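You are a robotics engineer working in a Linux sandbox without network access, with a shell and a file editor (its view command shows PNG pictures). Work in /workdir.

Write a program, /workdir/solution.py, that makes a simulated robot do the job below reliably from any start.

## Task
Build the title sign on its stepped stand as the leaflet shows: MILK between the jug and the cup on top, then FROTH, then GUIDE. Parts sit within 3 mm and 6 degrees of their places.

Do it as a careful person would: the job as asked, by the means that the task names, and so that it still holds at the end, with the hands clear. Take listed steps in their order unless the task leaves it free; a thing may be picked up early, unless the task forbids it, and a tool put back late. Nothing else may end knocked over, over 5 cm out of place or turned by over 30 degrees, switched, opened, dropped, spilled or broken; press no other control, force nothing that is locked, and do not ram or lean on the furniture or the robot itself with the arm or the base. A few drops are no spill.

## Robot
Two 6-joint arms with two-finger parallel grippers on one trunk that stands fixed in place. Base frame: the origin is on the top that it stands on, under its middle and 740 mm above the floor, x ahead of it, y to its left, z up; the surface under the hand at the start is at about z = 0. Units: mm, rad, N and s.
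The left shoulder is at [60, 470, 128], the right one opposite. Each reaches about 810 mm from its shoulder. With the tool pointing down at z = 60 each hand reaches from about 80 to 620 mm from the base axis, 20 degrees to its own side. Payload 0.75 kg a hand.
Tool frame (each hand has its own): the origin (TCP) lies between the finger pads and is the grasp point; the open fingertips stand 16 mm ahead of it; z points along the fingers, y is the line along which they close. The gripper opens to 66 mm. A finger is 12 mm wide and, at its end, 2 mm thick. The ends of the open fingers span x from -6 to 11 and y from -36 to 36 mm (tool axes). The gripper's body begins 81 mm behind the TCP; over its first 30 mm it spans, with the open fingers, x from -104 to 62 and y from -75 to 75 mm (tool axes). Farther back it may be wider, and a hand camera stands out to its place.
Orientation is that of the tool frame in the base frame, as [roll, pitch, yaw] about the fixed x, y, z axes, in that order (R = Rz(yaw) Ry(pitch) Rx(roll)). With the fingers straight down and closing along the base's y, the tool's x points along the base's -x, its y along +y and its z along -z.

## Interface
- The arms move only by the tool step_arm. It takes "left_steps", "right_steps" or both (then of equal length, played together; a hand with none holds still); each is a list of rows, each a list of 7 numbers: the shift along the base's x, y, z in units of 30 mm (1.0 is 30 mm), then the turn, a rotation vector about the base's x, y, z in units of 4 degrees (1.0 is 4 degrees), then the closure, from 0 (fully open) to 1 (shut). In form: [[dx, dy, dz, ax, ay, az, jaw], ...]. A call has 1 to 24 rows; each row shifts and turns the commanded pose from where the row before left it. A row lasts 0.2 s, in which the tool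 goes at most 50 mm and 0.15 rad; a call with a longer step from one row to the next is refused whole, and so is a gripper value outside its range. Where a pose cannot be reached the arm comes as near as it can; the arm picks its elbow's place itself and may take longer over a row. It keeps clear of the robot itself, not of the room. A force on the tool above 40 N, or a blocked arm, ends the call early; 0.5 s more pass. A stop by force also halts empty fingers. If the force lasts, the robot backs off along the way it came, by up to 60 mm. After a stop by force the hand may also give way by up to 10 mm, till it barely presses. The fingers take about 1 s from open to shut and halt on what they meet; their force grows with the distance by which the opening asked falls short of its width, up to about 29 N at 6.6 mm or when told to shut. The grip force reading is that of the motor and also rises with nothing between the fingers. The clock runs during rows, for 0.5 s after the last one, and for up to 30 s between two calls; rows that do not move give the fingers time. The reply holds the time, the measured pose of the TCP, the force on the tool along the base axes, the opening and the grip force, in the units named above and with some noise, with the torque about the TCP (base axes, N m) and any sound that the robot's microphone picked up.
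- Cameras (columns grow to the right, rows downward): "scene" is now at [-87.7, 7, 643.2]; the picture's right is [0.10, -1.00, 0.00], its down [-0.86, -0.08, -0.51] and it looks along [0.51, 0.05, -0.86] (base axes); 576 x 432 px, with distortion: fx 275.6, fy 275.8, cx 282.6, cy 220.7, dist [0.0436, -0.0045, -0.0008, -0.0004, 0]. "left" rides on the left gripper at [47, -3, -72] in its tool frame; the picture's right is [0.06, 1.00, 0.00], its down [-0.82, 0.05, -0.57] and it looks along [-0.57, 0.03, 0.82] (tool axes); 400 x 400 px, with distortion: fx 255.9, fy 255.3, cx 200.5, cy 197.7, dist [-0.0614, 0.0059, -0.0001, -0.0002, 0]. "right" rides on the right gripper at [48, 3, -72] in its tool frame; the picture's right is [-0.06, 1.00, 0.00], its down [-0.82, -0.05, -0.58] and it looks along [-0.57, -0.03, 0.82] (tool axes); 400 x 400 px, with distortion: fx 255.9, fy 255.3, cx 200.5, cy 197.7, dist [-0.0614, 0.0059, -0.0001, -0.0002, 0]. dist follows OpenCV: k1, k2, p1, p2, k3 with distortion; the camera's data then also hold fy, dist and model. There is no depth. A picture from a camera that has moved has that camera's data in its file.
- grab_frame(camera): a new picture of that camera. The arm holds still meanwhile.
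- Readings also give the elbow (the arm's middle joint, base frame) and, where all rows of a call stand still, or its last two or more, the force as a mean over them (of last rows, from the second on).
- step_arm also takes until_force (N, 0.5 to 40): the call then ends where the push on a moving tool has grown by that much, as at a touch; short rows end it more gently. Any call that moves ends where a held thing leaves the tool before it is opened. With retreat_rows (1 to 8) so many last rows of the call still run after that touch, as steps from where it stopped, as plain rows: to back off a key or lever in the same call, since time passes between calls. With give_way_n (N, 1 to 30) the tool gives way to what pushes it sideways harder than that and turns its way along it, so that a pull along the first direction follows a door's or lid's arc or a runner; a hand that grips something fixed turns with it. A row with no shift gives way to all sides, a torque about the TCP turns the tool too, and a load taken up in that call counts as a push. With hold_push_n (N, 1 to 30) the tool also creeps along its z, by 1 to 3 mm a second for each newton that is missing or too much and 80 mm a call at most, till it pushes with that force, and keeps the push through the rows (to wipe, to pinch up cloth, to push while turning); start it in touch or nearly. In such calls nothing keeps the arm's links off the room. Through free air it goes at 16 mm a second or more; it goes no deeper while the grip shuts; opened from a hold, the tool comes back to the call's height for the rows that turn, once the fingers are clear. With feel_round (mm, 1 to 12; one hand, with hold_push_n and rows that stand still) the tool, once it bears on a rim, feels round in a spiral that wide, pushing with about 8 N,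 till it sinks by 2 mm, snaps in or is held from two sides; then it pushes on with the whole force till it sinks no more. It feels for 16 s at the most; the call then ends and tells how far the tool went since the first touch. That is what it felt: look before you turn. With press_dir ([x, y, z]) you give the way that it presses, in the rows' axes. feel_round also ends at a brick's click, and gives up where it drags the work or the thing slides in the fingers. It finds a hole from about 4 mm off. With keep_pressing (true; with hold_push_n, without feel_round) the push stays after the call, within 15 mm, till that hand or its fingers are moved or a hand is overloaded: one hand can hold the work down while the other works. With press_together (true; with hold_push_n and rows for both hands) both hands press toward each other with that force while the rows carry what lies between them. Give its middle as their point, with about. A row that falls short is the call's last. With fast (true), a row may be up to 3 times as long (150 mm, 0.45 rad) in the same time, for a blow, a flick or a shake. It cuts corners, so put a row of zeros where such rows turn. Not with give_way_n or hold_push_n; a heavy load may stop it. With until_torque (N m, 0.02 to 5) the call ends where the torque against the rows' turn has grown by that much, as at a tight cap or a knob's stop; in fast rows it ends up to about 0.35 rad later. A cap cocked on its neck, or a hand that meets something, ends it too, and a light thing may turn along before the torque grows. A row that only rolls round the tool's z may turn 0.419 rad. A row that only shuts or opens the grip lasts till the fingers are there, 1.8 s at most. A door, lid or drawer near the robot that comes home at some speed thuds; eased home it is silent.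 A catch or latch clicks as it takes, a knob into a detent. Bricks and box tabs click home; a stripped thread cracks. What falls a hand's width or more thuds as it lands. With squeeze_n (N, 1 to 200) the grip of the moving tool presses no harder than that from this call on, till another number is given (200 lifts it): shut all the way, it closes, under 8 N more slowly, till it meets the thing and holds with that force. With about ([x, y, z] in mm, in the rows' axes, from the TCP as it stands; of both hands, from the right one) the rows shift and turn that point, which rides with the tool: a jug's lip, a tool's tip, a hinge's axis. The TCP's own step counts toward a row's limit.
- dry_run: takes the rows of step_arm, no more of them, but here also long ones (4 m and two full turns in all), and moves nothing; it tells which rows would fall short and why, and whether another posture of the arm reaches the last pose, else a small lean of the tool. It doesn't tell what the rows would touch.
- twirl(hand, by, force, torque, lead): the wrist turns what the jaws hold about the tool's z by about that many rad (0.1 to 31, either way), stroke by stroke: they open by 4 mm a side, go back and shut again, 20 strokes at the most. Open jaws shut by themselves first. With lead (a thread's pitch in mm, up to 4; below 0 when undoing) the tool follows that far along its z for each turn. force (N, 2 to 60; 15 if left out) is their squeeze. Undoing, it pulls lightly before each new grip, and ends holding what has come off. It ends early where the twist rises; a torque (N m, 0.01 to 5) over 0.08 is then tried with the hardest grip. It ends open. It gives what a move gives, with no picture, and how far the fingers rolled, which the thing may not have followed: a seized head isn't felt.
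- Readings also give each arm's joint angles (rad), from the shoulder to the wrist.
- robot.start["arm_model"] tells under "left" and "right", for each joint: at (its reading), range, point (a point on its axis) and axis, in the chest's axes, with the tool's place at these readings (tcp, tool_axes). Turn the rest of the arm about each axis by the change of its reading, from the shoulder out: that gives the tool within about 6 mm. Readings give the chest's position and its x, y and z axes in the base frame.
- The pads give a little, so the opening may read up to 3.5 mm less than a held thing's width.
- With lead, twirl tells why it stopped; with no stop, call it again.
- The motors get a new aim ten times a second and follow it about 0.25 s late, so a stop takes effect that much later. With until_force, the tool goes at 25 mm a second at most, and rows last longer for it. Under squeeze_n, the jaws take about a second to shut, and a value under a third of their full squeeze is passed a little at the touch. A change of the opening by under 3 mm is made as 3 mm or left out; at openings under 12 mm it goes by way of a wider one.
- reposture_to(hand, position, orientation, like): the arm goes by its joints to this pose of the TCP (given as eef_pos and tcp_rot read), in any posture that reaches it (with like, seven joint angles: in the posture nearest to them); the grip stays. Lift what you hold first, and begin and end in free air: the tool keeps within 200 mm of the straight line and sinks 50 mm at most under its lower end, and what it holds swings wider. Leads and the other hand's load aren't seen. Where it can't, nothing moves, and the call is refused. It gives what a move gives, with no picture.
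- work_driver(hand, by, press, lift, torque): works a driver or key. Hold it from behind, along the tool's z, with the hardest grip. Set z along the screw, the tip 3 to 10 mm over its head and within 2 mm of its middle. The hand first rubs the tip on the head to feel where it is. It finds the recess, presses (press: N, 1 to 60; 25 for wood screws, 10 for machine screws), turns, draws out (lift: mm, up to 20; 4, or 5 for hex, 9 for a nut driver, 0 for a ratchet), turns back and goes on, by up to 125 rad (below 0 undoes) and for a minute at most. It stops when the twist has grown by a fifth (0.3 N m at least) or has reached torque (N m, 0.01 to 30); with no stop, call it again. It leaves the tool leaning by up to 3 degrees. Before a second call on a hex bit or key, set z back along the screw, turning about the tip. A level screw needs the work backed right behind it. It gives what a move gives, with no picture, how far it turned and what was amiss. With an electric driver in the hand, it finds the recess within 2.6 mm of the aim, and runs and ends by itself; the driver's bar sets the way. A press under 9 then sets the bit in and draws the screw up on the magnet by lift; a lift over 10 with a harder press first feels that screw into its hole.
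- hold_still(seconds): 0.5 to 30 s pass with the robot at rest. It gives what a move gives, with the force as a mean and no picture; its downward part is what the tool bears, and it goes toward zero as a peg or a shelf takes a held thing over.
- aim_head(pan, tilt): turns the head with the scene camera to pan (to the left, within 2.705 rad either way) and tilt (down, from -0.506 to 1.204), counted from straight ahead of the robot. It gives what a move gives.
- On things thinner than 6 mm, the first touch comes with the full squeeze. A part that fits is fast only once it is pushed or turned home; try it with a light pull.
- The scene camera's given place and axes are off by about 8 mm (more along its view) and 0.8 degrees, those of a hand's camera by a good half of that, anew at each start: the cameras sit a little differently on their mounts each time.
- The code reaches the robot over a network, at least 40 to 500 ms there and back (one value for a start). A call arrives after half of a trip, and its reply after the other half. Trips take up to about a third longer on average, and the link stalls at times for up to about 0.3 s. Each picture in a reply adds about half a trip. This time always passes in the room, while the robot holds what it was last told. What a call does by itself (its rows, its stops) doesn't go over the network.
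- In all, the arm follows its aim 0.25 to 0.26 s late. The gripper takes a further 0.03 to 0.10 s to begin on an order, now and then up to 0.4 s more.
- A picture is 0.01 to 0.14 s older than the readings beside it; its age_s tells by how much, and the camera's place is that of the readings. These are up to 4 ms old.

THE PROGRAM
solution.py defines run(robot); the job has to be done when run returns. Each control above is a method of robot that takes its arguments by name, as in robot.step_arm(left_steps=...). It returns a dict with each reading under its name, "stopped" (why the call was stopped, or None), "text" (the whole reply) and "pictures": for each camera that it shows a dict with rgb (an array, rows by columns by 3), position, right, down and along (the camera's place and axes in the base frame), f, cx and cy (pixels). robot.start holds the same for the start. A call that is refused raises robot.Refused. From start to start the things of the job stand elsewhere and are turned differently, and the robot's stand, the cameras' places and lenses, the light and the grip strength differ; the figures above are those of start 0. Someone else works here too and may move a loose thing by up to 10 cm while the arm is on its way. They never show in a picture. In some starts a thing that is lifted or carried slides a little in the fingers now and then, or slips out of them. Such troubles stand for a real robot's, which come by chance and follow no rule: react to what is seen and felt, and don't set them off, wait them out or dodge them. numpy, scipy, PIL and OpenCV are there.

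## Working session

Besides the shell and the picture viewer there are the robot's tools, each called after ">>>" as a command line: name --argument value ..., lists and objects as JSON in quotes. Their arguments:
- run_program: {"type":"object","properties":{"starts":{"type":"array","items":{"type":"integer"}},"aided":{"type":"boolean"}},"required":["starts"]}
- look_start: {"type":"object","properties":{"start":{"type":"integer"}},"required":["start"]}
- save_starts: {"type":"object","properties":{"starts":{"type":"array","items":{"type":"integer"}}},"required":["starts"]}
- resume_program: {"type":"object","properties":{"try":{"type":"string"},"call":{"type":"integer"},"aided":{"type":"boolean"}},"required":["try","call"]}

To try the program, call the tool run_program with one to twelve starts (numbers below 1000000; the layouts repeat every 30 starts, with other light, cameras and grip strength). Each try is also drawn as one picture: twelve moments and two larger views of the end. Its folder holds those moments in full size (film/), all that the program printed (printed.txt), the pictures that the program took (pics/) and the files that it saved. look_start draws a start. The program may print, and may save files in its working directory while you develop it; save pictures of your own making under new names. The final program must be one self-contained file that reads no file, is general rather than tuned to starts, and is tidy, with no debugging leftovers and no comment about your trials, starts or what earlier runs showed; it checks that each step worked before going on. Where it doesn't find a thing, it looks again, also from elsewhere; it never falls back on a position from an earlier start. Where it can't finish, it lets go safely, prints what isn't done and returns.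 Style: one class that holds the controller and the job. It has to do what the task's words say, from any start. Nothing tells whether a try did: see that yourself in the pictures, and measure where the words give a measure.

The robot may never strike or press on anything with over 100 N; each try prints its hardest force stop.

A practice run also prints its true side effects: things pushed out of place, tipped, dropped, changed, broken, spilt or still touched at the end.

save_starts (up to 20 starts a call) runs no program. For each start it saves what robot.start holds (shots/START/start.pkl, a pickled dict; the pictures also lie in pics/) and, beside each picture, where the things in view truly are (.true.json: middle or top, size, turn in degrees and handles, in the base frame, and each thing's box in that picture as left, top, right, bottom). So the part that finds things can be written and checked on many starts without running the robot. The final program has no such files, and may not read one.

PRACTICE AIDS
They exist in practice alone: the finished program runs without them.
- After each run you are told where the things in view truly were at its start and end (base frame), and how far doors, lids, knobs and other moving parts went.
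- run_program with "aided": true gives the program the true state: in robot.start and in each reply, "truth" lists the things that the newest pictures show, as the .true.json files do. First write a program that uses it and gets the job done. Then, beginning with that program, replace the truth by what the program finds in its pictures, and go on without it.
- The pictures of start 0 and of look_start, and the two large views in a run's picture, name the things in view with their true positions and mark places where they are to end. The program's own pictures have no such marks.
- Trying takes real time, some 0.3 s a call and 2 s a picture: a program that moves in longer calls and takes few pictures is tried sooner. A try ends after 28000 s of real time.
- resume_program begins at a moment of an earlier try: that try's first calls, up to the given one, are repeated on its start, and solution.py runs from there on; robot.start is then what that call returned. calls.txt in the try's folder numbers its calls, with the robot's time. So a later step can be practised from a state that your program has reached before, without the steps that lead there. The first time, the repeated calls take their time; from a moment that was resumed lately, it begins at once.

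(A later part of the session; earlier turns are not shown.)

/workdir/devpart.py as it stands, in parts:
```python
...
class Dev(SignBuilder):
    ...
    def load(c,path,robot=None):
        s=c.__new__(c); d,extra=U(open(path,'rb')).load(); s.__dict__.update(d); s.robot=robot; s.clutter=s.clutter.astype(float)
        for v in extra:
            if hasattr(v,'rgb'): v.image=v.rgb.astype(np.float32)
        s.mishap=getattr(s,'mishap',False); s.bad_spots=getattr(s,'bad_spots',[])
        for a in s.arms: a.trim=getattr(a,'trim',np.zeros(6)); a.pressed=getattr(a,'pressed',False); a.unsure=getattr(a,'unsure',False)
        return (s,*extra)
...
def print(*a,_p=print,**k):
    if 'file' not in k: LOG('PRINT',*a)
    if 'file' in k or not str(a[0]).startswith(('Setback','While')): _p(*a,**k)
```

>>> run_program --starts '[5,14,15,16,17,18,19,20,21,22,25,26]' --aided true

```text
start 5: the program ran to its end; ended at 29 s after 10 calls; force stops 0; side effects: none; picture: runs/021_start5/film.png
truly, at the start (base frame, mm): stepped sign stand middle [408.0, -101.0, 59.0], turned -97.0 degrees; five-slot rail middle [204.0, 136.0, 8.0], turned 160.0 degrees; letter g middle [453.0, 161.0, 37.0], turned -100.0 degrees; letter i middle [406.0, 216.0, 38.0], turned -100.0 degrees; letter d middle [478.0, 297.0, 38.0], turned -100.0 degrees; letter e middle [469.0, 251.0, 38.0], turned -100.0 degrees; five-slot rail middle [166.0, -107.0, 8.0], turned -94.0 degrees; letter f middle [461.0, 206.0, 38.0], turned -100.0 degrees; letter t middle [406.0, -306.0, 38.0], turned -94.0 degrees; letter h middle [423.0, 307.0, 38.0], turned -100.0 degrees; six-slot rail middle [263.0, -167.0, 8.0], turned -95.0 degrees; wooden jug picture middle [546.0, -393.0,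 29.0], turned -38.0 degrees; letter i middle [414.0, 262.0, 38.0], turned -100.0 degrees; letter l middle [462.0, -309.0, 38.0], turned -94.0 degrees; letter k middle [398.0, 171.0, 38.0], turned -100.0 degrees; wooden cup picture middle [350.0, -316.0, 23.0], turned -67.0 degrees
truly, at the end (base frame, mm): stepped sign stand middle [408.0, -101.0, 59.0], turned -97.0 degrees; five-slot rail middle [204.0, 136.0, 8.0], turned 160.0 degrees; letter g middle [453.0, 161.0, 37.0], turned -100.0 degrees; letter u middle [403.0, -351.0, 38.0], turned -94.0 degrees; letter i middle [406.0, 216.0, 38.0], turned -100.0 degrees; letter d middle [478.0, 297.0, 38.0], turned -100.0 degrees; letter e middle [469.0, 251.0, 38.0], turned -100.0 degrees; five-slot rail middle [166.0, -107.0, 8.0], turned -94.0 degrees; letter f middle [461.0, 206.0, 38.0], turned -100.0 degrees; letter r middle [461.0, -518.0, 16.0], turned 79.0 degrees; letter o middle [456.0, -401.0, 37.0], turned -94.0 degrees; letter t middle [406.0, -306.0, 38.0], turned -94.0 degrees; letter h middle [423.0, 307.0, 38.0], turned -100.0 degrees; six-slot rail middle [263.0, -167.0, 8.0], turned -95.0 degrees; wooden jug picture middle [546.0, -393.0, 29.0], turned -38.0 degrees; letter m middle [459.0, -355.0, 38.0], turned -94.0 degrees
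Not in place: rail5, rail5, rail6, I, L, M, K, jug, cup, O, R, T, F, H, I, U, D, G, E
t 28.9 calls 10 views 0 cpu 2

start 14: the program ran to its end; ended at 1177 s after 631 calls; force stops 0; side effects: none; picture: runs/021_start14/film.png
truly, at the start (base frame, mm): stepped sign stand middle [306.0, -6.0, 59.0], turned -87.0 degrees; five-slot rail middle [82.0, 205.0, 8.0], turned -77.0 degrees; letter g middle [360.0, 253.0, 37.0], turned -86.0 degrees; letter u middle [264.0, -244.0, 38.0], turned -86.0 degrees; letter i middle [301.0, 295.0, 38.0], turned -86.0 degrees; letter d middle [351.0, 391.0, 38.0], turned -86.0 degrees; letter e middle [354.0, 345.0, 38.0], turned -86.0 degrees; five-slot rail middle [69.0, -214.0, 8.0], turned 88.0 degrees; letter f middle [357.0, 299.0, 38.0], turned -86.0 degrees; letter r middle [362.0, -413.0, 29.0], turned -144.0 degrees; letter o middle [323.0, -286.0, 37.0], turned -86.0 degrees; letter t middle [261.0, -198.0, 38.0], turned -86.0 degrees; letter h middle [295.0, 387.0, 38.0], turned -86.0 degrees; six-slot rail middle [168.0, 149.0, 8.0], turned -85.0 degrees; wooden jug picture middle [490.0, -286.0, 29.0], turned -86.0 degrees; letter m middle [320.0, -240.0, 38.0], turned -86.0 degrees
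truly, at the end (base frame, mm): stepped sign stand middle [306.0, -6.0, 59.0], turned -87.0 degrees; five-slot rail middle [249.0, -10.0, 22.0], turned -87.0 degrees; letter g middle [244.0, 72.0, 47.0], turned -87.0 degrees; letter u middle [247.0, 32.0, 48.0], turned -87.0 degrees; letter i middle [352.0, 17.0, 140.0], turned -87.0 degrees; letter d middle [251.0, -51.0, 48.0], turned -87.0 degrees; letter e middle [253.0, -92.0, 48.0], turned -87.0 degrees; five-slot rail middle [300.0, -6.0, 68.0], turned 93.0 degrees; letter f middle [296.0, 75.0, 94.0], turned -87.0 degrees; letter r middle [298.0, 35.0, 94.0], turned -87.0 degrees; letter o middle [301.0, -6.0, 93.0], turned -87.0 degrees; letter t middle [303.0, -47.0, 94.0], turned -86.0 degrees; letter h middle [304.0, -89.0, 94.0], turned -87.0 degrees; six-slot rail middle [353.0, -3.0, 114.0], turned -87.0 degrees; wooden jug picture middle [348.0, 99.0, 140.0], turned -87.0 degrees; letter m middle [350.0, 58.0, 140.0], turned -87.0 degrees
The sign is built.
t 1176.5 calls 631 views 184 cpu 190

start 15: the program ran to its end; ended at 1332 s after 716 calls; force stops 0; side effects: none; picture: runs/021_start15/film.png
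truly, at the start (base frame, mm): stepped sign stand middle [351.0, -78.0, 59.0], turned -91.0 degrees; five-slot rail middle [119.0, 200.0, 8.0], turned 32.0 degrees; letter g middle [483.0, 165.0, 37.0], turned -78.0 degrees; letter u middle [359.0, -317.0, 38.0], turned -84.0 degrees; letter i middle [418.0, 199.0, 38.0], turned -78.0 degrees; letter d middle [454.0, 300.0, 38.0], turned -78.0 degrees; letter e middle [464.0, 255.0, 38.0], turned -78.0 degrees; five-slot rail middle [59.0, -191.0, 8.0], turned 50.0 degrees; letter f middle [473.0, 210.0, 38.0], turned -78.0 degrees; letter r middle [512.0, -416.0, 29.0], turned -118.0 degrees; letter o middle [419.0, -358.0, 37.0], turned -84.0 degrees; letter t middle [354.0, -272.0, 38.0], turned -84.0 degrees; letter h middle [400.0, 289.0, 38.0], turned -78.0 degrees; six-slot rail middle [213.0, -55.0, 8.0], turned -82.0 degrees; wooden jug picture middle [495.0, -476.0, 29.0], turned -40.0 degrees; letter m middle [415.0, -312.0, 38.0], turned -84.0 degrees
truly, at the end (base frame, mm): stepped sign stand middle [351.0, -78.0, 59.0], turned -91.0 degrees; five-slot rail middle [346.0, -78.0, 68.0], turned -91.0 degrees; letter g middle [296.0, 5.0, 47.0], turned -91.0 degrees; letter u middle [295.0, -36.0, 48.0], turned -91.0 degrees; letter i middle [398.0, -57.0, 140.0], turned -91.0 degrees; letter d middle [292.0, -118.0, 48.0], turned -90.0 degrees; letter e middle [292.0, -159.0, 48.0], turned -91.0 degrees; five-slot rail middle [293.0, -77.0, 22.0], turned 89.0 degrees; letter f middle [348.0, 3.0, 94.0], turned -91.0 degrees; letter r middle [347.0, -38.0, 94.0], turned -92.0 degrees; letter o middle [346.0, -78.0, 93.0], turned -91.0 degrees; letter t middle [345.0, -119.0, 94.0], turned -91.0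 degrees; letter h middle [344.0, -160.0, 94.0], turned -91.0 degrees; six-slot rail middle [398.0, -78.0, 114.0], turned 89.0 degrees; wooden jug picture middle [400.0, 24.0, 140.0], turned -91.0 degrees; letter m middle [399.0, -17.0, 140.0], turned -92.0 degrees
The sign is built.
t 1332.0 calls 716 views 192 cpu 201

start 16: the program ran to its end; ended at 1303 s after 632 calls; force stops 0; side effects: none; picture: runs/021_start16/film.png
truly, at the start (base frame, mm): stepped sign stand middle [388.0, -93.0, 59.0], turned -90.0 degrees; five-slot rail middle [131.0, 148.0, 8.0], turned 16.0 degrees; letter g middle [453.0, 114.0, 37.0], turned -112.0 degrees; letter u middle [390.0, -333.0, 38.0], turned -93.0 degrees; letter i middle [419.0, 178.0, 38.0], turned -112.0 degrees; letter d middle [506.0, 242.0, 38.0], turned -112.0 degrees; letter e middle [488.0, 199.0, 38.0], turned -112.0 degrees; five-slot rail middle [96.0, -195.0, 8.0], turned 108.0 degrees; letter f middle [471.0, 156.0, 38.0], turned -112.0 degrees; letter r middle [442.0, -427.0, 38.0], turned -93.0 degrees; letter o middle [444.0, -381.0, 37.0], turned -93.0 degrees; letter t middle [392.0, -287.0, 38.0], turned -93.0 degrees; letter h middle [454.0, 263.0, 38.0], turned -112.0 degrees; six-slot rail middle [235.0, -83.0, 8.0], turned -82.0 degrees; wooden jug picture middle [239.0, -254.0, 29.0], turned 18.0 degrees; letter m middle [446.0, -335.0, 38.0], turned -93.0 degrees
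truly, at the end (base frame, mm): stepped sign stand middle [388.0, -93.0, 59.0], turned -90.0 degrees; five-slot rail middle [382.0, -50.0, 68.0], turned 89.0 degrees; letter g middle [331.0, -12.0, 47.0], turned -90.0 degrees; letter u middle [331.0, -52.0, 48.0], turned -90.0 degrees; letter i middle [435.0, -72.0, 140.0], turned -90.0 degrees; letter d middle [331.0, -134.0, 48.0], turned -90.0 degrees; letter e middle [331.0, -175.0, 48.0], turned -90.0 degrees; five-slot rail middle [331.0, -93.0, 22.0], turned 90.0 degrees; letter f middle [470.0, 157.0, 38.0], turned -112.0 degrees; letter r middle [442.0, -427.0, 38.0], turned -93.0 degrees; letter o middle [444.0, -381.0, 37.0], turned -93.0 degrees; letter t middle [392.0, -287.0, 38.0], turned -93.0 degrees; letter h middle [453.0, 263.0, 38.0], turned -112.0 degrees; six-slot rail middle [435.0, -92.0, 114.0], turned -90.0 degrees; wooden jug picture middle [435.0, 10.0, 140.0], turned -91.0 degrees; letter m middle [435.0, -31.0, 140.0], turned -90.0 degrees
Not in place: rail5, O, R, T, F, H
t 1302.3 calls 632 views 221 cpu 255

start 17: the program ran to its end; ended at 53 s after 38 calls; force stops 0; side effects: none; picture: runs/021_start17/film.png
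truly, at the start (base frame, mm): stepped sign stand middle [348.0, -33.0, 59.0], turned -95.0 degrees; five-slot rail middle [151.0, 245.0, 8.0], turned 145.0 degrees; letter g middle [414.0, 204.0, 37.0], turned -85.0 degrees; letter u middle [383.0, -329.0, 38.0], turned -86.0 degrees; letter i middle [354.0, 244.0, 38.0], turned -85.0 degrees; letter d middle [401.0, 341.0, 38.0], turned -85.0 degrees; letter e middle [405.0, 295.0, 38.0], turned -85.0 degrees; five-slot rail middle [60.0, -221.0, 8.0], turned -80.0 degrees; letter f middle [410.0, 249.0, 38.0], turned -85.0 degrees; letter r middle [413.0, -524.0, 29.0], turned -54.0 degrees; letter o middle [442.0, -371.0, 37.0], turned -86.0 degrees; letter t middle [380.0, -283.0, 38.0], turned -86.0 degrees; letter h middle [345.0, 336.0, 38.0], turned -85.0 degrees; six-slot rail middle [215.0, -43.0, 8.0], turned -89.0 degrees; wooden jug picture middle [204.0, -288.0, 29.0], turned 89.0 degrees; letter m middle [439.0, -326.0, 38.0], turned -86.0 degrees
truly, at the end (base frame, mm): stepped sign stand middle [348.0, -33.0, 59.0], turned -95.0 degrees; five-slot rail middle [151.0, 245.0, 8.0], turned 145.0 degrees; letter g middle [414.0, 204.0, 37.0], turned -85.0 degrees; letter u middle [383.0, -329.0, 38.0], turned -86.0 degrees; letter i middle [354.0, 244.0, 38.0], turned -85.0 degrees; letter d middle [401.0, 341.0, 38.0], turned -85.0 degrees; letter e middle [405.0, 295.0, 38.0], turned -85.0 degrees; five-slot rail middle [60.0, -221.0, 8.0], turned -80.0 degrees; letter f middle [410.0, 249.0, 38.0], turned -85.0 degrees; letter r middle [413.0, -524.0, 29.0], turned -54.0 degrees; letter o middle [442.0, -371.0, 37.0], turned -86.0 degrees; letter t middle [380.0, -283.0, 38.0], turned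 -86.0 degrees; letter h middle [345.0, 336.0, 38.0], turned -85.0 degrees; six-slot rail middle [215.0, -43.0, 8.0], turned -89.0 degrees; wooden jug picture middle [204.0, -288.0, 29.0], turned 89.0 degrees; letter m middle [439.0, -326.0, 38.0], turned -86.0 degrees
Not in place: rail5, rail5, rail6, I, L, M, K, jug, cup, O, R, T, F, H, I, U, D, G, E
t 52.6 calls 38 views 18 cpu 17

start 18: the program ran to its end; ended at 1168 s after 676 calls; force stops 0; side effects: none; picture: runs/021_start18/film.png
truly, at the start (base frame, mm): stepped sign stand middle [392.0, -92.0, 59.0], turned -94.0 degrees; five-slot rail middle [172.0, 64.0, 8.0], turned -105.0 degrees; letter g middle [393.0, 162.0, 37.0], turned -71.0 degrees; letter u middle [433.0, -385.0, 38.0], turned -79.0 degrees; letter i middle [325.0, 187.0, 38.0], turned -71.0 degrees; letter d middle [347.0, 293.0, 38.0], turned -71.0 degrees; letter e middle [362.0, 249.0, 38.0], turned -71.0 degrees; five-slot rail middle [162.0, -273.0, 8.0], turned 98.0 degrees; letter f middle [378.0, 206.0, 38.0], turned -71.0 degrees; letter r middle [505.0, -465.0, 38.0], turned -79.0 degrees; letter o middle [497.0, -419.0, 37.0], turned -79.0 degrees; letter t middle [425.0, -339.0, 38.0], turned -79.0 degrees; letter h middle [294.0, 274.0, 38.0], turned -71.0 degrees; six-slot rail middle [265.0, -45.0, 8.0], turned -86.0 degrees; wooden jug picture middle [373.0, -461.0, 29.0], turned -58.0 degrees; letter m middle [488.0, -374.0, 38.0], turned -79.0 degrees
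truly, at the end (base frame, mm): stepped sign stand middle [392.0, -91.0, 59.0], turned -94.0 degrees; five-slot rail middle [387.0, -91.0, 68.0], turned -94.0 degrees; letter g middle [341.0, -6.0, 47.0], turned -94.0 degrees; letter u middle [338.0, -47.0, 48.0], turned -95.0 degrees; letter i middle [335.0, -88.0, 48.0], turned -93.0 degrees; letter d middle [332.0, -129.0, 48.0], turned -93.0 degrees; letter e middle [330.0, -170.0, 48.0], turned -94.0 degrees; five-slot rail middle [335.0, -88.0, 22.0], turned 86.0 degrees; letter f middle [393.0, -10.0, 94.0], turned -94.0 degrees; letter r middle [390.0, -50.0, 94.0], turned -95.0 degrees; letter o middle [387.0, -91.0, 93.0], turned -94.0 degrees; letter t middle [384.0, -132.0, 94.0], turned -94.0 degrees; letter h middle [381.0, -173.0, 94.0], turned -94.0 degrees; six-slot rail middle [439.0, -94.0, 114.0], turned -94.0 degrees; wooden jug picture middle [447.0, 8.0, 140.0], turned -93.0 degrees; letter m middle [444.0, -33.0, 140.0], turned -95.0 degrees
The sign is built.
t 1168.4 calls 676 views 201 cpu 199

start 19: the program ran to its end; ended at 1659 s after 860 calls; force stops 0; side effects: none; picture: runs/021_start19/film.png
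truly, at the start (base frame, mm): stepped sign stand middle [430.0, -92.0, 59.0], turned -88.0 degrees; five-slot rail middle [144.0, -116.0, 8.0], turned 80.0 degrees; letter g middle [442.0, 120.0, 37.0], turned -90.0 degrees; letter u middle [395.0, -328.0, 38.0], turned -97.0 degrees; letter i middle [386.0, 166.0, 38.0], turned -90.0 degrees; letter d middle [442.0, 258.0, 38.0], turned -90.0 degrees; letter e middle [442.0, 212.0, 38.0], turned -90.0 degrees; five-slot rail middle [216.0, -237.0, 8.0], turned -91.0 degrees; letter f middle [442.0, 166.0, 38.0], turned -90.0 degrees; letter r middle [387.0, -481.0, 29.0], turned 168.0 degrees; letter o middle [445.0, -381.0, 37.0], turned -97.0 degrees; letter t middle [401.0, -282.0, 38.0], turned -97.0 degrees; letter h middle [386.0, 258.0, 38.0], turned -90.0 degrees; six-slot rail middle [283.0, -131.0, 8.0], turned -95.0 degrees; wooden jug picture middle [314.0, -328.0, 29.0], turned -5.0 degrees; letter m middle [450.0, -335.0, 38.0], turned -97.0 degrees
truly, at the end (base frame, mm): stepped sign stand middle [431.0, -92.0, 59.0], turned -88.0 degrees; five-slot rail middle [373.0, -94.0, 22.0], turned 92.0 degrees; letter g middle [371.0, -12.0, 47.0], turned -88.0 degrees; letter u middle [372.0, -52.0, 48.0], turned -89.0 degrees; letter i middle [477.0, -70.0, 140.0], turned -88.0 degrees; letter d middle [375.0, -134.0, 48.0], turned -88.0 degrees; letter e middle [376.0, -175.0, 48.0], turned -88.0 degrees; five-slot rail middle [426.0, -92.0, 68.0], turned 92.0 degrees; letter f middle [423.0, -10.0, 94.0], turned -88.0 degrees; letter r middle [425.0, -51.0, 94.0], turned -88.0 degrees; letter o middle [426.0, -92.0, 93.0], turned -88.0 degrees; letter t middle [427.0, -133.0, 94.0], turned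 -88.0 degrees; letter h middle [429.0, -174.0, 94.0], turned -88.0 degrees; six-slot rail middle [477.0, -90.0, 114.0], turned -88.0 degrees; wooden jug picture middle [474.0, 12.0, 140.0], turned -88.0 degrees; letter m middle [476.0, -29.0, 140.0], turned -88.0 degrees
The sign is built.
t 1659.1 calls 860 views 250 cpu 267

start 20: the program ran to its end; ended at 3270 s after 1614 calls; force stops 0; side effects: none; picture: runs/021_start20/film.png
truly, at the start (base frame, mm): stepped sign stand middle [344.0, -121.0, 59.0], turned -86.0 degrees; five-slot rail middle [139.0, 211.0, 8.0], turned -68.0 degrees; letter g middle [359.0, 71.0, 37.0], turned -102.0 degrees; letter u middle [342.0, -384.0, 38.0], turned -83.0 degrees; letter i middle [315.0, 128.0, 38.0], turned -102.0 degrees; letter d middle [389.0, 206.0, 38.0], turned -102.0 degrees; letter e middle [379.0, 161.0, 38.0], turned -102.0 degrees; five-slot rail middle [211.0, -445.0, 8.0], turned 91.0 degrees; letter f middle [369.0, 116.0, 38.0], turned -102.0 degrees; letter r middle [356.0, -589.0, 29.0], turned -35.0 degrees; letter o middle [403.0, -423.0, 37.0], turned -83.0 degrees; letter t middle [336.0, -339.0, 38.0], turned -83.0 degrees; letter h middle [334.0, 218.0, 38.0], turned -102.0 degrees; six-slot rail middle [194.0, -129.0, 8.0], turned -83.0 degrees; wooden jug picture middle [48.0, -195.0, 29.0], turned -176.0 degrees; letter m middle [397.0, -377.0, 38.0], turned -83.0 degrees
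truly, at the end (base frame, mm): stepped sign stand middle [344.0, -121.0, 59.0], turned -86.0 degrees; five-slot rail middle [288.0, -124.0, 22.0], turned -86.0 degrees; letter g middle [282.0, -42.0, 47.0], turned -86.0 degrees; letter u middle [284.0, -84.0, 48.0], turned -86.0 degrees; letter i middle [390.0, -98.0, 140.0], turned -86.0 degrees; letter d middle [291.0, -165.0, 48.0], turned -86.0 degrees; letter e middle [293.0, -206.0, 48.0], turned -86.0 degrees; five-slot rail middle [340.0, -121.0, 68.0], turned 94.0 degrees; letter f middle [335.0, -40.0, 94.0], turned -86.0 degrees; letter r middle [356.0, -589.0, 29.0], turned -35.0 degrees; letter o middle [340.0, -121.0, 93.0], turned -86.0 degrees; letter t middle [343.0, -162.0, 94.0], turned -86.0 degrees; letter h middle [346.0, -202.0, 94.0], turned -86.0 degrees; six-slot rail middle [391.0, -118.0, 114.0], turned -86.0 degrees; wooden jug picture middle [385.0, -16.0, 140.0], turned -86.0 degrees; letter m middle [387.0, -57.0, 140.0], turned -86.0 degrees
Not in place: R
t 3270.4 calls 1614 views 551 cpu 514

start 21: the program ran to its end; ended at 1309 s after 772 calls; force stops 0; side effects: none; picture: runs/021_start21/film.png
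truly, at the start (base frame, mm): stepped sign stand middle [372.0, -133.0, 59.0], turned -93.0 degrees; five-slot rail middle [149.0, 38.0, 8.0], turned -85.0 degrees; letter g middle [347.0, 84.0, 37.0], turned -79.0 degrees; letter u middle [269.0, -429.0, 38.0], turned -56.0 degrees; letter i middle [283.0, 119.0, 38.0], turned -79.0 degrees; letter d middle [321.0, 219.0, 38.0], turned -79.0 degrees; letter e middle [330.0, 174.0, 38.0], turned -79.0 degrees; five-slot rail middle [30.0, -206.0, 8.0], turned -87.0 degrees; letter f middle [338.0, 129.0, 38.0], turned -79.0 degrees; letter o middle [341.0, -436.0, 37.0], turned -56.0 degrees; letter t middle [243.0, -391.0, 38.0], turned -56.0 degrees; letter h middle [266.0, 209.0, 38.0], turned -79.0 degrees; six-slot rail middle [248.0, -117.0, 8.0], turned -89.0 degrees; wooden jug picture middle [481.0, -415.0, 29.0], turned 127.0 degrees; letter m middle [316.0, -398.0, 38.0], turned -56.0 degrees; letter i middle [275.0, 164.0, 38.0], turned -79.0 degrees
truly, at the end (base frame, mm): stepped sign stand middle [373.0, -132.0, 59.0], turned -93.0 degrees; five-slot rail middle [316.0, -129.0, 22.0], turned -93.0 degrees; letter g middle [321.0, -47.0, 47.0], turned -93.0 degrees; letter u middle [319.0, -88.0, 48.0], turned -93.0 degrees; letter i middle [422.0, -115.0, 140.0], turned -93.0 degrees; letter d middle [314.0, -170.0, 48.0], turned -93.0 degrees; letter e middle [311.0, -211.0, 48.0], turned -94.0 degrees; five-slot rail middle [369.0, -132.0, 68.0], turned -93.0 degrees; letter f middle [374.0, -51.0, 94.0], turned -93.0 degrees; letter r middle [371.0, -91.0, 94.0], turned -93.0 degrees; letter o middle [369.0, -132.0, 93.0], turned -93.0 degrees; letter t middle [367.0, -173.0, 94.0],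 turned -93.0 degrees; letter h middle [364.0, -214.0, 94.0], turned -94.0 degrees; six-slot rail middle [420.0, -136.0, 114.0], turned -93.0 degrees; wooden jug picture middle [426.0, -34.0, 140.0], turned -93.0 degrees; letter m middle [424.0, -74.0, 140.0], turned -94.0 degrees
The sign is built.
t 1309.0 calls 772 views 230 cpu 246

start 22: the program ran to its end; ended at 1118 s after 609 calls; force stops 0; side effects: none; picture: runs/021_start22/film.png
truly, at the start (base frame, mm): stepped sign stand middle [349.0, -93.0, 59.0], turned -86.0 degrees; five-slot rail middle [153.0, 161.0, 8.0], turned 165.0 degrees; letter g middle [405.0, 142.0, 37.0], turned -111.0 degrees; letter u middle [331.0, -396.0, 38.0], turned -82.0 degrees; letter i middle [369.0, 205.0, 38.0], turned -111.0 degrees; letter d middle [455.0, 270.0, 38.0], turned -111.0 degrees; letter e middle [438.0, 227.0, 38.0], turned -111.0 degrees; five-slot rail middle [155.0, -244.0, 8.0], turned -87.0 degrees; letter f middle [421.0, 184.0, 38.0], turned -111.0 degrees; letter r middle [399.0, -479.0, 38.0], turned -82.0 degrees; letter o middle [393.0, -434.0, 37.0], turned -82.0 degrees; letter t middle [325.0, -350.0, 38.0], turned -82.0 degrees; letter h middle [402.0, 290.0, 38.0], turned -111.0 degrees; six-slot rail middle [221.0, -121.0, 8.0], turned -93.0 degrees; wooden jug picture middle [502.0, -417.0, 29.0], turned 89.0 degrees; letter m middle [387.0, -388.0, 38.0], turned -82.0 degrees
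truly, at the end (base frame, mm): stepped sign stand middle [349.0, -92.0, 59.0], turned -86.0 degrees; five-slot rail middle [344.0, -93.0, 68.0], turned -86.0 degrees; letter g middle [287.0, -15.0, 47.0], turned -86.0 degrees; letter u middle [290.0, -56.0, 48.0], turned -86.0 degrees; letter i middle [395.0, -68.0, 140.0], turned -86.0 degrees; letter d middle [295.0, -138.0, 48.0], turned -86.0 degrees; letter e middle [298.0, -179.0, 48.0], turned -86.0 degrees; five-slot rail middle [292.0, -97.0, 22.0], turned -86.0 degrees; letter f middle [339.0, -11.0, 94.0], turned -87.0 degrees; letter r middle [342.0, -52.0, 94.0], turned -86.0 degrees; letter o middle [345.0, -92.0, 93.0], turned -86.0 degrees; letter t middle [347.0, -133.0, 94.0], turned -86.0 degrees; letter h middle [350.0, -175.0, 94.0], turned -87.0 degrees; six-slot rail middle [396.0, -89.0, 114.0], turned 94.0 degrees; wooden jug picture middle [389.0, 13.0, 140.0], turned -86.0 degrees; letter m middle [392.0, -27.0, 140.0], turned -86.0 degrees
The sign is built.
t 1118.4 calls 609 views 182 cpu 192

start 25: the program ran to its end; ended at 1260 s after 604 calls; force stops 0; side effects: none; picture: runs/021_start25/film.png
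truly, at the start (base frame, mm): stepped sign stand middle [407.0, -77.0, 59.0], turned -81.0 degrees; five-slot rail middle [131.0, 141.0, 8.0], turned -82.0 degrees; letter g middle [513.0, 164.0, 37.0], turned -57.0 degrees; letter u middle [375.0, -332.0, 38.0], turned -80.0 degrees; letter i middle [441.0, 172.0, 38.0], turned -57.0 degrees; letter d middle [438.0, 280.0, 38.0], turned -57.0 degrees; letter e middle [463.0, 241.0, 38.0], turned -57.0 degrees; five-slot rail middle [159.0, -174.0, 8.0], turned 108.0 degrees; letter f middle [488.0, 202.0, 38.0], turned -57.0 degrees; letter r middle [523.0, -494.0, 29.0], turned 29.0 degrees; letter o middle [438.0, -367.0, 37.0], turned -80.0 degrees; letter t middle [366.0, -287.0, 38.0], turned -80.0 degrees; letter h middle [391.0, 249.0, 38.0], turned -57.0 degrees; six-slot rail middle [263.0, -111.0, 8.0], turned -89.0 degrees; wooden jug picture middle [248.0, -315.0, 29.0], turned -105.0 degrees; letter m middle [430.0, -322.0, 38.0], turned -80.0 degrees
truly, at the end (base frame, mm): stepped sign stand middle [409.0, -75.0, 59.0], turned -81.0 degrees; five-slot rail middle [403.0, -76.0, 68.0], turned -81.0 degrees; letter g middle [341.0, -3.0, 47.0], turned -80.0 degrees; letter u middle [346.0, -43.0, 48.0], turned -81.0 degrees; letter i middle [452.0, -48.0, 140.0], turned -81.0 degrees; letter d middle [359.0, -124.0, 48.0], turned -80.0 degrees; letter e middle [365.0, -164.0, 48.0], turned -81.0 degrees; five-slot rail middle [353.0, -83.0, 22.0], turned 99.0 degrees; letter f middle [391.0, 5.0, 94.0], turned -81.0 degrees; letter r middle [398.0, -35.0, 94.0], turned -81.0 degrees; letter o middle [404.0, -76.0, 93.0], turned -82.0 degrees; letter t middle [409.0, -117.0, 94.0], turned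 -81.0 degrees; letter h middle [416.0, -157.0, 94.0], turned -81.0 degrees; six-slot rail middle [455.0, -68.0, 114.0], turned -82.0 degrees; wooden jug picture middle [440.0, 34.0, 140.0], turned -82.0 degrees; letter m middle [446.0, -7.0, 140.0], turned -82.0 degrees
The sign is built.
t 1260.3 calls 604 views 190 cpu 196

start 26: the program ran to its end; ended at 1429 s after 741 calls; force stops 0; side effects: none; picture: runs/021_start26/film.png
truly, at the start (base frame, mm): stepped sign stand middle [407.0, -41.0, 59.0], turned -92.0 degrees; five-slot rail middle [123.0, 57.0, 8.0], turned 92.0 degrees; letter g middle [466.0, 201.0, 37.0], turned -60.0 degrees; letter u middle [379.0, -281.0, 38.0], turned -91.0 degrees; letter i middle [394.0, 212.0, 38.0], turned -60.0 degrees; letter d middle [397.0, 320.0, 38.0], turned -60.0 degrees; letter e middle [420.0, 280.0, 38.0], turned -60.0 degrees; five-slot rail middle [111.0, -270.0, 8.0], turned -33.0 degrees; letter f middle [443.0, 241.0, 38.0], turned -60.0 degrees; letter o middle [434.0, -329.0, 37.0], turned -91.0 degrees; letter t middle [380.0, -235.0, 38.0], turned -91.0 degrees; letter h middle [348.0, 292.0, 38.0], turned -60.0 degrees; six-slot rail middle [267.0, 20.0, 8.0], turned -91.0 degrees; letter m middle [435.0, -283.0, 38.0], turned -91.0 degrees; letter i middle [371.0, 252.0, 38.0], turned -60.0 degrees; letter l middle [436.0, -237.0, 38.0], turned -91.0 degrees
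truly, at the end (base frame, mm): stepped sign stand middle [407.0, -41.0, 59.0], turned -92.0 degrees; five-slot rail middle [351.0, -39.0, 22.0], turned 88.0 degrees; letter g middle [353.0, 43.0, 47.0], turned -91.0 degrees; letter u middle [352.0, 2.0, 48.0], turned -92.0 degrees; letter i middle [351.0, -39.0, 48.0], turned -92.0 degrees; letter d middle [349.0, -80.0, 48.0], turned -91.0 degrees; letter e middle [349.0, -121.0, 48.0], turned -92.0 degrees; five-slot rail middle [402.0, -40.0, 68.0], turned 88.0 degrees; letter f middle [404.0, 41.0, 94.0], turned -91.0 degrees; letter r middle [403.0, 1.0, 94.0], turned -92.0 degrees; letter o middle [402.0, -40.0, 93.0], turned -92.0 degrees; letter t middle [401.0, -81.0, 94.0], turned -91.0 degrees; letter h middle [400.0, -122.0, 94.0], turned -92.0 degrees; six-slot rail middle [454.0, -42.0, 114.0], turned -92.0 degrees; wooden jug picture middle [457.0, 60.0, 140.0], turned -92.0 degrees; letter m middle [455.0, 19.0, 140.0], turned -91.0 degrees
The sign is built.
t 1429.3 calls 741 views 213 cpu 228
```

```bash
cd /workdir && cat runs/021_start5/log.txt | head -20; echo; head -40 runs/021_start17/log.txt; python st.py '021_*' '!|STOP|OFF'
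```

```text
STOP call 2 stopped in row 18 (right hand): the arm was blocked; the commanded pose is now the measured one
PRINT Setback: the arm was stopped: stopped in row 18 (right hand): the arm was blocked; the commanded pose is now the measured one
PRINT Setback: the arm fell short
PRINT Setback: the arm fell short
STOP call 6 stopped in row 19 (right hand): the arm was blocked; the commanded pose is now the measured one
PRINT Setback: the arm was stopped: stopped in row 19 (right hand): the arm was blocked; the commanded pose is now the measured one
PRINT Setback: the arm fell short
PRINT Setback: the arm fell short
PRINT Setback: no clear way
PRINT Setback: the arm fell short
PRINT Setback: no clear way
PRINT Not in place: rail5, rail5, rail6, I, L, M, K, jug, cup, O, R, T, F, H, I, U, D, G, E
PRINT t 28.9 calls 10 views 0 cpu 2

PRINT Setback: the stand is not in sight
PRINT Setback: the stand is not in sight
PRINT Setback: the stand is not in sight
PRINT Setback: the stand is not in sight
PRINT Setback: the stand is not in sight
PRINT Setback: the stand is not in sight
PRINT Not in place: rail5, rail5, rail6, I, L, M, K, jug, cup, O, R, T, F, H, I, U, D, G, E
PRINT t 52.6 calls 38 views 18 cpu 17
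== 021_start14
c97 v30 rail5 r f1/0: ?ra.11@31 !the rail5 is not where it was@31
c584 v168 E l f-1/20: 5 0 =.80 !sign is built.@183 !1176.5 calls 631 views 184 cpu 190@183
== 021_start15
c671 v176 E l f-1/30: 4 1 =.81 !sign is built.@191 !1332.0 calls 716 views 192 cpu 201@191
== 021_start16
c94 v31 rail5 r f-1/0: ?held.52@37 4 o1 1 =.12 !the rail5 is not to be seen@39 !the rail5 cannot be found@45 !the rail5 cannot be found@51 !the rail5 cannot be found@57 !the rail5 cannot be found@63 !the rail5 cannot be found@69
c505 v165 E l f-1/38: 5 -0 =.87 !the rail5 cannot be found@183 !the rail5 cannot be found@189 !the rail5 cannot be found@195 !the rail5 cannot be found@201 !the rail5 cannot be found@207 !the rail5 cannot be found@213 !in place: r
== 021_start17
 !the stand is not in sight@0 !the stand is not in sight@0 !the stand is not in sight@0 !the stand is not in sight@0 !the stand is not in sight@0 !in place: rail5, rail5, rail6, I, L,@0 !52.6 calls 38 views 18 cpu 17@0
== 021_start18
c59 v18 rail5 r f1/0: STOP66 !the part slipped out of the fingers@20
c635 v185 E l f-1/38: 6 0 =.84 !sign is built.@200 !1168.4 calls 676 views 201 cpu 199@200
== 021_start19
c85 v30 rail5 r f1/0: ?ra.01@31 !the rail5 is not where it was@31
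c106 v34 rail5 r f-1/0: STOP114 !the part slipped out of the fingers@36
c286 v82 K r f1/39: !something is in the way of the@84
c756 v213 E r f-1/10: 10 o8 7 o2 =.28 !the E is not to be seen@221
c815 v234 E r f1/0: 4 1 =.84 !sign is built.@249 !1659.1 calls 860 views 250 cpu 267@249
== 021_start20
 !searching: no place to look from@17
c372 v106 O r f1/0: 5 3 o3 6 3 o2 =.86 !searching: no place to look from@125 !the R cannot be found@142 !searching: no place to look from@154 !the R cannot be found@169 !searching: no place to look from@181 !the R cannot be found@
c1010 v333 D l f-1/38: 11 o12 o8 10 o10 o10 10 o9 o10 10 o9 o9 !the D does not go into its@342
c1122 v361 E r f1/38: 6 1 =.89 !searching: no place to look from@386 !searching: no place to look from@389 !the R cannot be found@401 !searching: no place to look from@411 !searching: no place to look from@425 !the R cannot be fou
== 021_start21
c730 v214 E r f-1/10: 4 0 =.82 !sign is built.@229 !1309.0 calls 772 views 230 cpu 246@229
== 021_start22
c563 v166 E l f-1/38: 6 0 =.80 !sign is built.@181 !1118.4 calls 609 views 182 cpu 192@181
== 021_start25
c561 v174 E l f-1/38: ?held.32@177 6 1 o2 =.82 !sign is built.@189 !1260.3 calls 604 views 190 cpu 196@189
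== 021_start26
c407 v107 R r SPOT f0/30: ?R.49@109 !the R is not where it was@109
c696 v197 E l f-1/30: 7 1 =.84 !sign is built.@212 !1429.3 calls 741 views 213 cpu 228@212
== 021_start5
 !the arm was stopped: stopped in row@0 !the arm fell short@0 !the arm fell short@0 STOP6 !the arm was stopped: stopped in row@0 !the arm fell short@0 !the arm fell short@0 !no clear way@0 !the arm fell short@0 !no clear way@0 !in
```

```bash
cd /workdir && cat runs/021_start5/calls.txt | cut -c1-400 | head -20; ls runs/021_start5 runs/021_start5/film; python - <<'E'
import pickle,numpy as np
for n in range(40):
    st=pickle.load(open('shots/%d/start.pkl'%n,'rb'))
    print(n,[np.round(st[k]).tolist() for k in('left_eef_pos','right_eef_pos')],np.round(st['left_joint angles'],1).tolist(),np.round(st['right_joint angles'],1).tolist())
E
```

```text
1 3.2 s step_arm
2 8.1 s step_arm
3 10.2 s step_arm
4 12.3 s step_arm
5 14.5 s step_arm
6 19.6 s step_arm
7 22.1 s step_arm
8 24.4 s step_arm
9 26.6 s step_arm
10 28.9 s step_arm
runs/021_start5:
calls.txt
end.pkl
film
film.png
log.txt
pics
printed.txt
solution.py

runs/021_start5/film:
00_0s.png
01_0s.png
02_8s.png
03_8s.png
04_14s.png
05_14s.png
06_20s.png
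07_20s.png
08_27s.png
09_27s.png
10_29s.png
11_29s.png
0 [[286.0, 305.0, 345.0], [396.0, -470.0, 203.0]] [0.6, -0.2, 0.0, 1.4, 0.0, 2.0, 0.6] [0.0, -0.1, 0.0, 1.7, -0.0, 1.5, 0.0]
1 [[285.0, 210.0, 281.0], [388.0, -626.0, 238.0]] [0.9, -0.0, 0.0, 1.4, 0.0, 1.8, 0.9] [-0.4, 0.0, 0.0, 1.5, -0.0, 1.6, -0.4]
2 [[273.0, 317.0, 333.0], [396.0, -470.0, 204.0]] [0.6, -0.3, 0.0, 1.5, -0.0, 1.9, 0.6] [0.0, -0.1, 0.0, 1.7, -0.0, 1.5, -0.0]
3 [[281.0, 357.0, 341.0], [395.0, -470.0, 204.0]] [0.5, -0.3, 0.0, 1.5, -0.0, 2.0, 0.5] [0.0, -0.1, 0.0, 1.7, -0.0, 1.5, -0.0]
4 [[324.0, 264.0, 248.0], [286.0, -34.0, 246.0]] [0.7, -0.1, 0.0, 1.6, 0.0, 1.6, 0.7] [1.1, 0.6, 0.0, 0.7, 0.0, 1.9, 1.1]
5 [[321.0, 268.0, 248.0], [288.0, -12.0, 246.0]] [0.7, -0.1, 0.0, 1.6, -0.0, 1.6, 0.7] [1.1, 0.8, 0.0, 0.3, 0.0, 2.1, 1.1]
6 [[262.0, 327.0, 350.0], [395.0, -470.0, 203.0]] [0.6, -0.3, 0.0, 1.5, 0.0, 2.0, 0.6] [0.0, -0.1, 0.0, 1.7, -0.0, 1.5, 0.0]
7 [[305.0, 179.0, 247.0], [349.0, -54.0, 246.0]] [0.9, 0.1, 0.0, 1.4, 0.0, 1.7, 0.9] [1.0, 0.7, 0.0, 0.4, 0.0, 2.0, 1.0]
8 [[384.0, 372.0, 248.0], [288.0, -30.0, 246.0]] [0.3, -0.1, 0.0, 1.6, 0.0, 1.6, 0.3] [1.1, 0.6, 0.0, 0.6, 0.0, 1.9, 1.1]
9 [[331.0, 315.0, 248.0], [391.0, -622.0, 264.0]] [0.5, -0.1, 0.0, 1.7, 0.0, 1.6, 0.5] [-0.4, 0.0, 0.0, 1.4, -0.0, 1.7, -0.4]
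10 [[308.0, 452.0, 330.0], [396.0, -470.0, 203.0]] [0.1, -0.3, 0.0, 1.5, -0.0, 1.9, 0.1] [0.0, -0.1, 0.0, 1.7, 0.0, 1.5, 0.0]
11 [[364.0, 420.0, 275.0], [397.0, -471.0, 270.0]] [0.2, -0.2, 0.0, 1.6, 0.0, 1.7, 0.2] [-0.0, -0.1, 0.0, 1.5, -0.0, 1.7, -0.0]
12 [[326.0, 262.0, 292.0], [396.0, -471.0, 204.0]] [0.7, -0.0, 0.0, 1.4, 0.0, 1.8, 0.7] [-0.0, -0.1, 0.0, 1.7, -0.0, 1.5, -0.0]
13 [[332.0, 253.0, 248.0], [344.0, -79.0, 246.0]] [0.7, -0.0, 0.0, 1.5, 0.0, 1.6, 0.7] [0.9, 0.5, 0.0, 0.8, 0.0, 1.9, 0.9]
14 [[326.0, 394.0, 294.0], [396.0, -470.0, 204.0]] [0.3, -0.2, 0.0, 1.6, -0.0, 1.8, 0.3] [0.0, -0.1, 0.0, 1.7, -0.0, 1.5, -0.0]
15 [[268.0, 231.0, 323.0], [300.0, -470.0, 318.0]] [0.9, -0.1, 0.0, 1.3, 0.0, 1.9, 0.8] [-0.0, -0.3, 0.0, 1.6, 0.0, 1.9, -0.0]
16 [[280.0, 217.0, 323.0], [345.0, -77.0, 246.0]] [0.9, -0.0, 0.0, 1.3, 0.0, 1.9, 0.9] [0.9, 0.5, 0.0, 0.7, 0.0, 1.9, 0.9]
17 [[373.0, 447.0, 304.0], [397.0, -471.0, 298.0]] [0.1, -0.1, 0.0, 1.4, 0.0, 1.8, 0.1] [-0.0, -0.0, 0.0, 1.4, 0.0, 1.8, -0.0]
18 [[427.0, 375.0, 248.0], [391.0, -622.0, 238.0]] [0.3, 0.1, 0.0, 1.4, -0.0, 1.7, 0.3] [-0.4, 0.0, 0.0, 1.5, -0.0, 1.6, -0.4]
19 [[300.0, 186.0, 248.0], [342.0, -87.0, 246.0]] [0.9, 0.1, 0.0, 1.4, -0.0, 1.7, 0.9] [0.9, 0.5, 0.0, 0.8, 0.0, 1.9, 0.9]
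20 [[292.0, 200.0, 295.0], [338.0, -101.0, 246.0]] [0.9, 0.0, 0.0, 1.3, -0.0, 1.8, 0.9] [0.9, 0.4, 0.0, 1.0, 0.0, 1.8, 0.9]
21 [[288.0, 206.0, 295.0], [285.0, -42.0, 267.0]] [0.9, -0.0, 0.0, 1.3, 0.0, 1.8, 0.9] [1.1, 0.6, 0.0, 0.6, 0.0, 2.0, 1.1]
22 [[289.0, 204.0, 272.0], [397.0, -469.0, 267.0]] [0.9, -0.0, 0.0, 1.4, 0.0, 1.7, 0.9] [0.0, -0.1, 0.0, 1.5, -0.0, 1.7, 0.0]
23 [[418.0, 430.0, 248.0], [396.0, -471.0, 203.0]] [0.1, 0.0, 0.0, 1.5, -0.0, 1.7, 0.1] [-0.0, -0.1, 0.0, 1.7, -0.0, 1.5, -0.0]
24 [[294.0, 334.0, 294.0], [396.0, -470.0, 203.0]] [0.5, -0.3, 0.0, 1.6, -0.0, 1.8, 0.5] [0.0, -0.1, 0.0, 1.7, -0.0, 1.5, 0.0]
25 [[298.0, 190.0, 284.0], [344.0, -79.0, 246.0]] [0.9, 0.1, 0.0, 1.3, 0.0, 1.8, 0.9] [0.9, 0.5, 0.0, 0.8, 0.0, 1.9, 0.9]
26 [[378.0, 328.0, 248.0], [288.0, -21.0, 246.0]] [0.4, -0.0, 0.0, 1.5, 0.0, 1.6, 0.4] [1.1, 0.7, 0.0, 0.5, 0.0, 2.0, 1.1]
27 [[311.0, 280.0, 274.0], [396.0, -469.0, 203.0]] [0.6, -0.1, 0.0, 1.6, 0.0, 1.7, 0.6] [0.0, -0.1, 0.0, 1.7, 0.0, 1.5, -0.0]
28 [[275.0, 316.0, 336.0], [395.0, -471.0, 204.0]] [0.6, -0.2, 0.0, 1.5, 0.0, 1.9, 0.6] [-0.0, -0.1, 0.0, 1.7, -0.0, 1.5, -0.0]
29 [[309.0, 463.0, 275.0], [396.0, -469.0, 204.0]] [0.0, -0.3, 0.0, 1.8, -0.0, 1.7, 0.0] [0.0, -0.1, 0.0, 1.7, 0.0, 1.5, 0.0]
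30 [[345.0, 416.0, 277.0], [396.0, -470.0, 203.0]] [0.2, -0.2, 0.0, 1.6, 0.0, 1.7, 0.2] [0.0, -0.1, 0.0, 1.7, -0.0, 1.5, 0.0]
31 [[280.0, 217.0, 291.0], [395.0, -470.0, 203.0]] [0.9, -0.1, 0.0, 1.4, 0.0, 1.8, 0.9] [0.0, -0.1, 0.0, 1.7, -0.0, 1.5, -0.0]
32 [[362.0, 416.0, 316.0], [396.0, -470.0, 204.0]] [0.2, -0.1, 0.0, 1.4, -0.0, 1.9, 0.2] [0.0, -0.1, 0.0, 1.7, -0.0, 1.5, -0.0]
33 [[283.0, 346.0, 324.0], [288.0, -22.0, 246.0]] [0.5, -0.3, 0.0, 1.6, -0.0, 1.9, 0.5] [1.1, 0.6, 0.0, 0.5, 0.0, 2.0, 1.1]
34 [[328.0, 259.0, 248.0], [288.0, -18.0, 246.0]] [0.7, -0.1, 0.0, 1.6, 0.0, 1.6, 0.7] [1.1, 0.7, 0.0, 0.4, 0.0, 2.0, 1.1]
35 [[273.0, 226.0, 310.0], [285.0, -43.0, 278.0]] [0.9, -0.1, 0.0, 1.4, 0.0, 1.8, 0.9] [1.1, 0.6, 0.0, 0.5, 0.0, 2.1, 1.1]
36 [[385.0, 434.0, 298.0], [395.0, -470.0, 203.0]] [0.1, -0.1, 0.0, 1.4, -0.0, 1.8, 0.1] [0.0, -0.1, 0.0, 1.7, -0.0, 1.5, 0.0]
37 [[344.0, 237.0, 247.0], [345.0, -76.0, 246.0]] [0.7, 0.0, 0.0, 1.5, 0.0, 1.7, 0.7] [0.9, 0.5, 0.0, 0.7, 0.0, 1.9, 0.9]
38 [[327.0, 261.0, 248.0], [284.0, -52.0, 267.0]] [0.7, -0.1, 0.0, 1.6, 0.0, 1.6, 0.7] [1.1, 0.5, 0.0, 0.7, 0.0, 1.9, 1.1]
39 [[279.0, 218.0, 308.0], [288.0, -24.0, 246.0]] [0.9, -0.0, 0.0, 1.4, 0.0, 1.8, 0.9] [1.1, 0.6, 0.0, 0.6, 0.0, 2.0, 1.1]
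```

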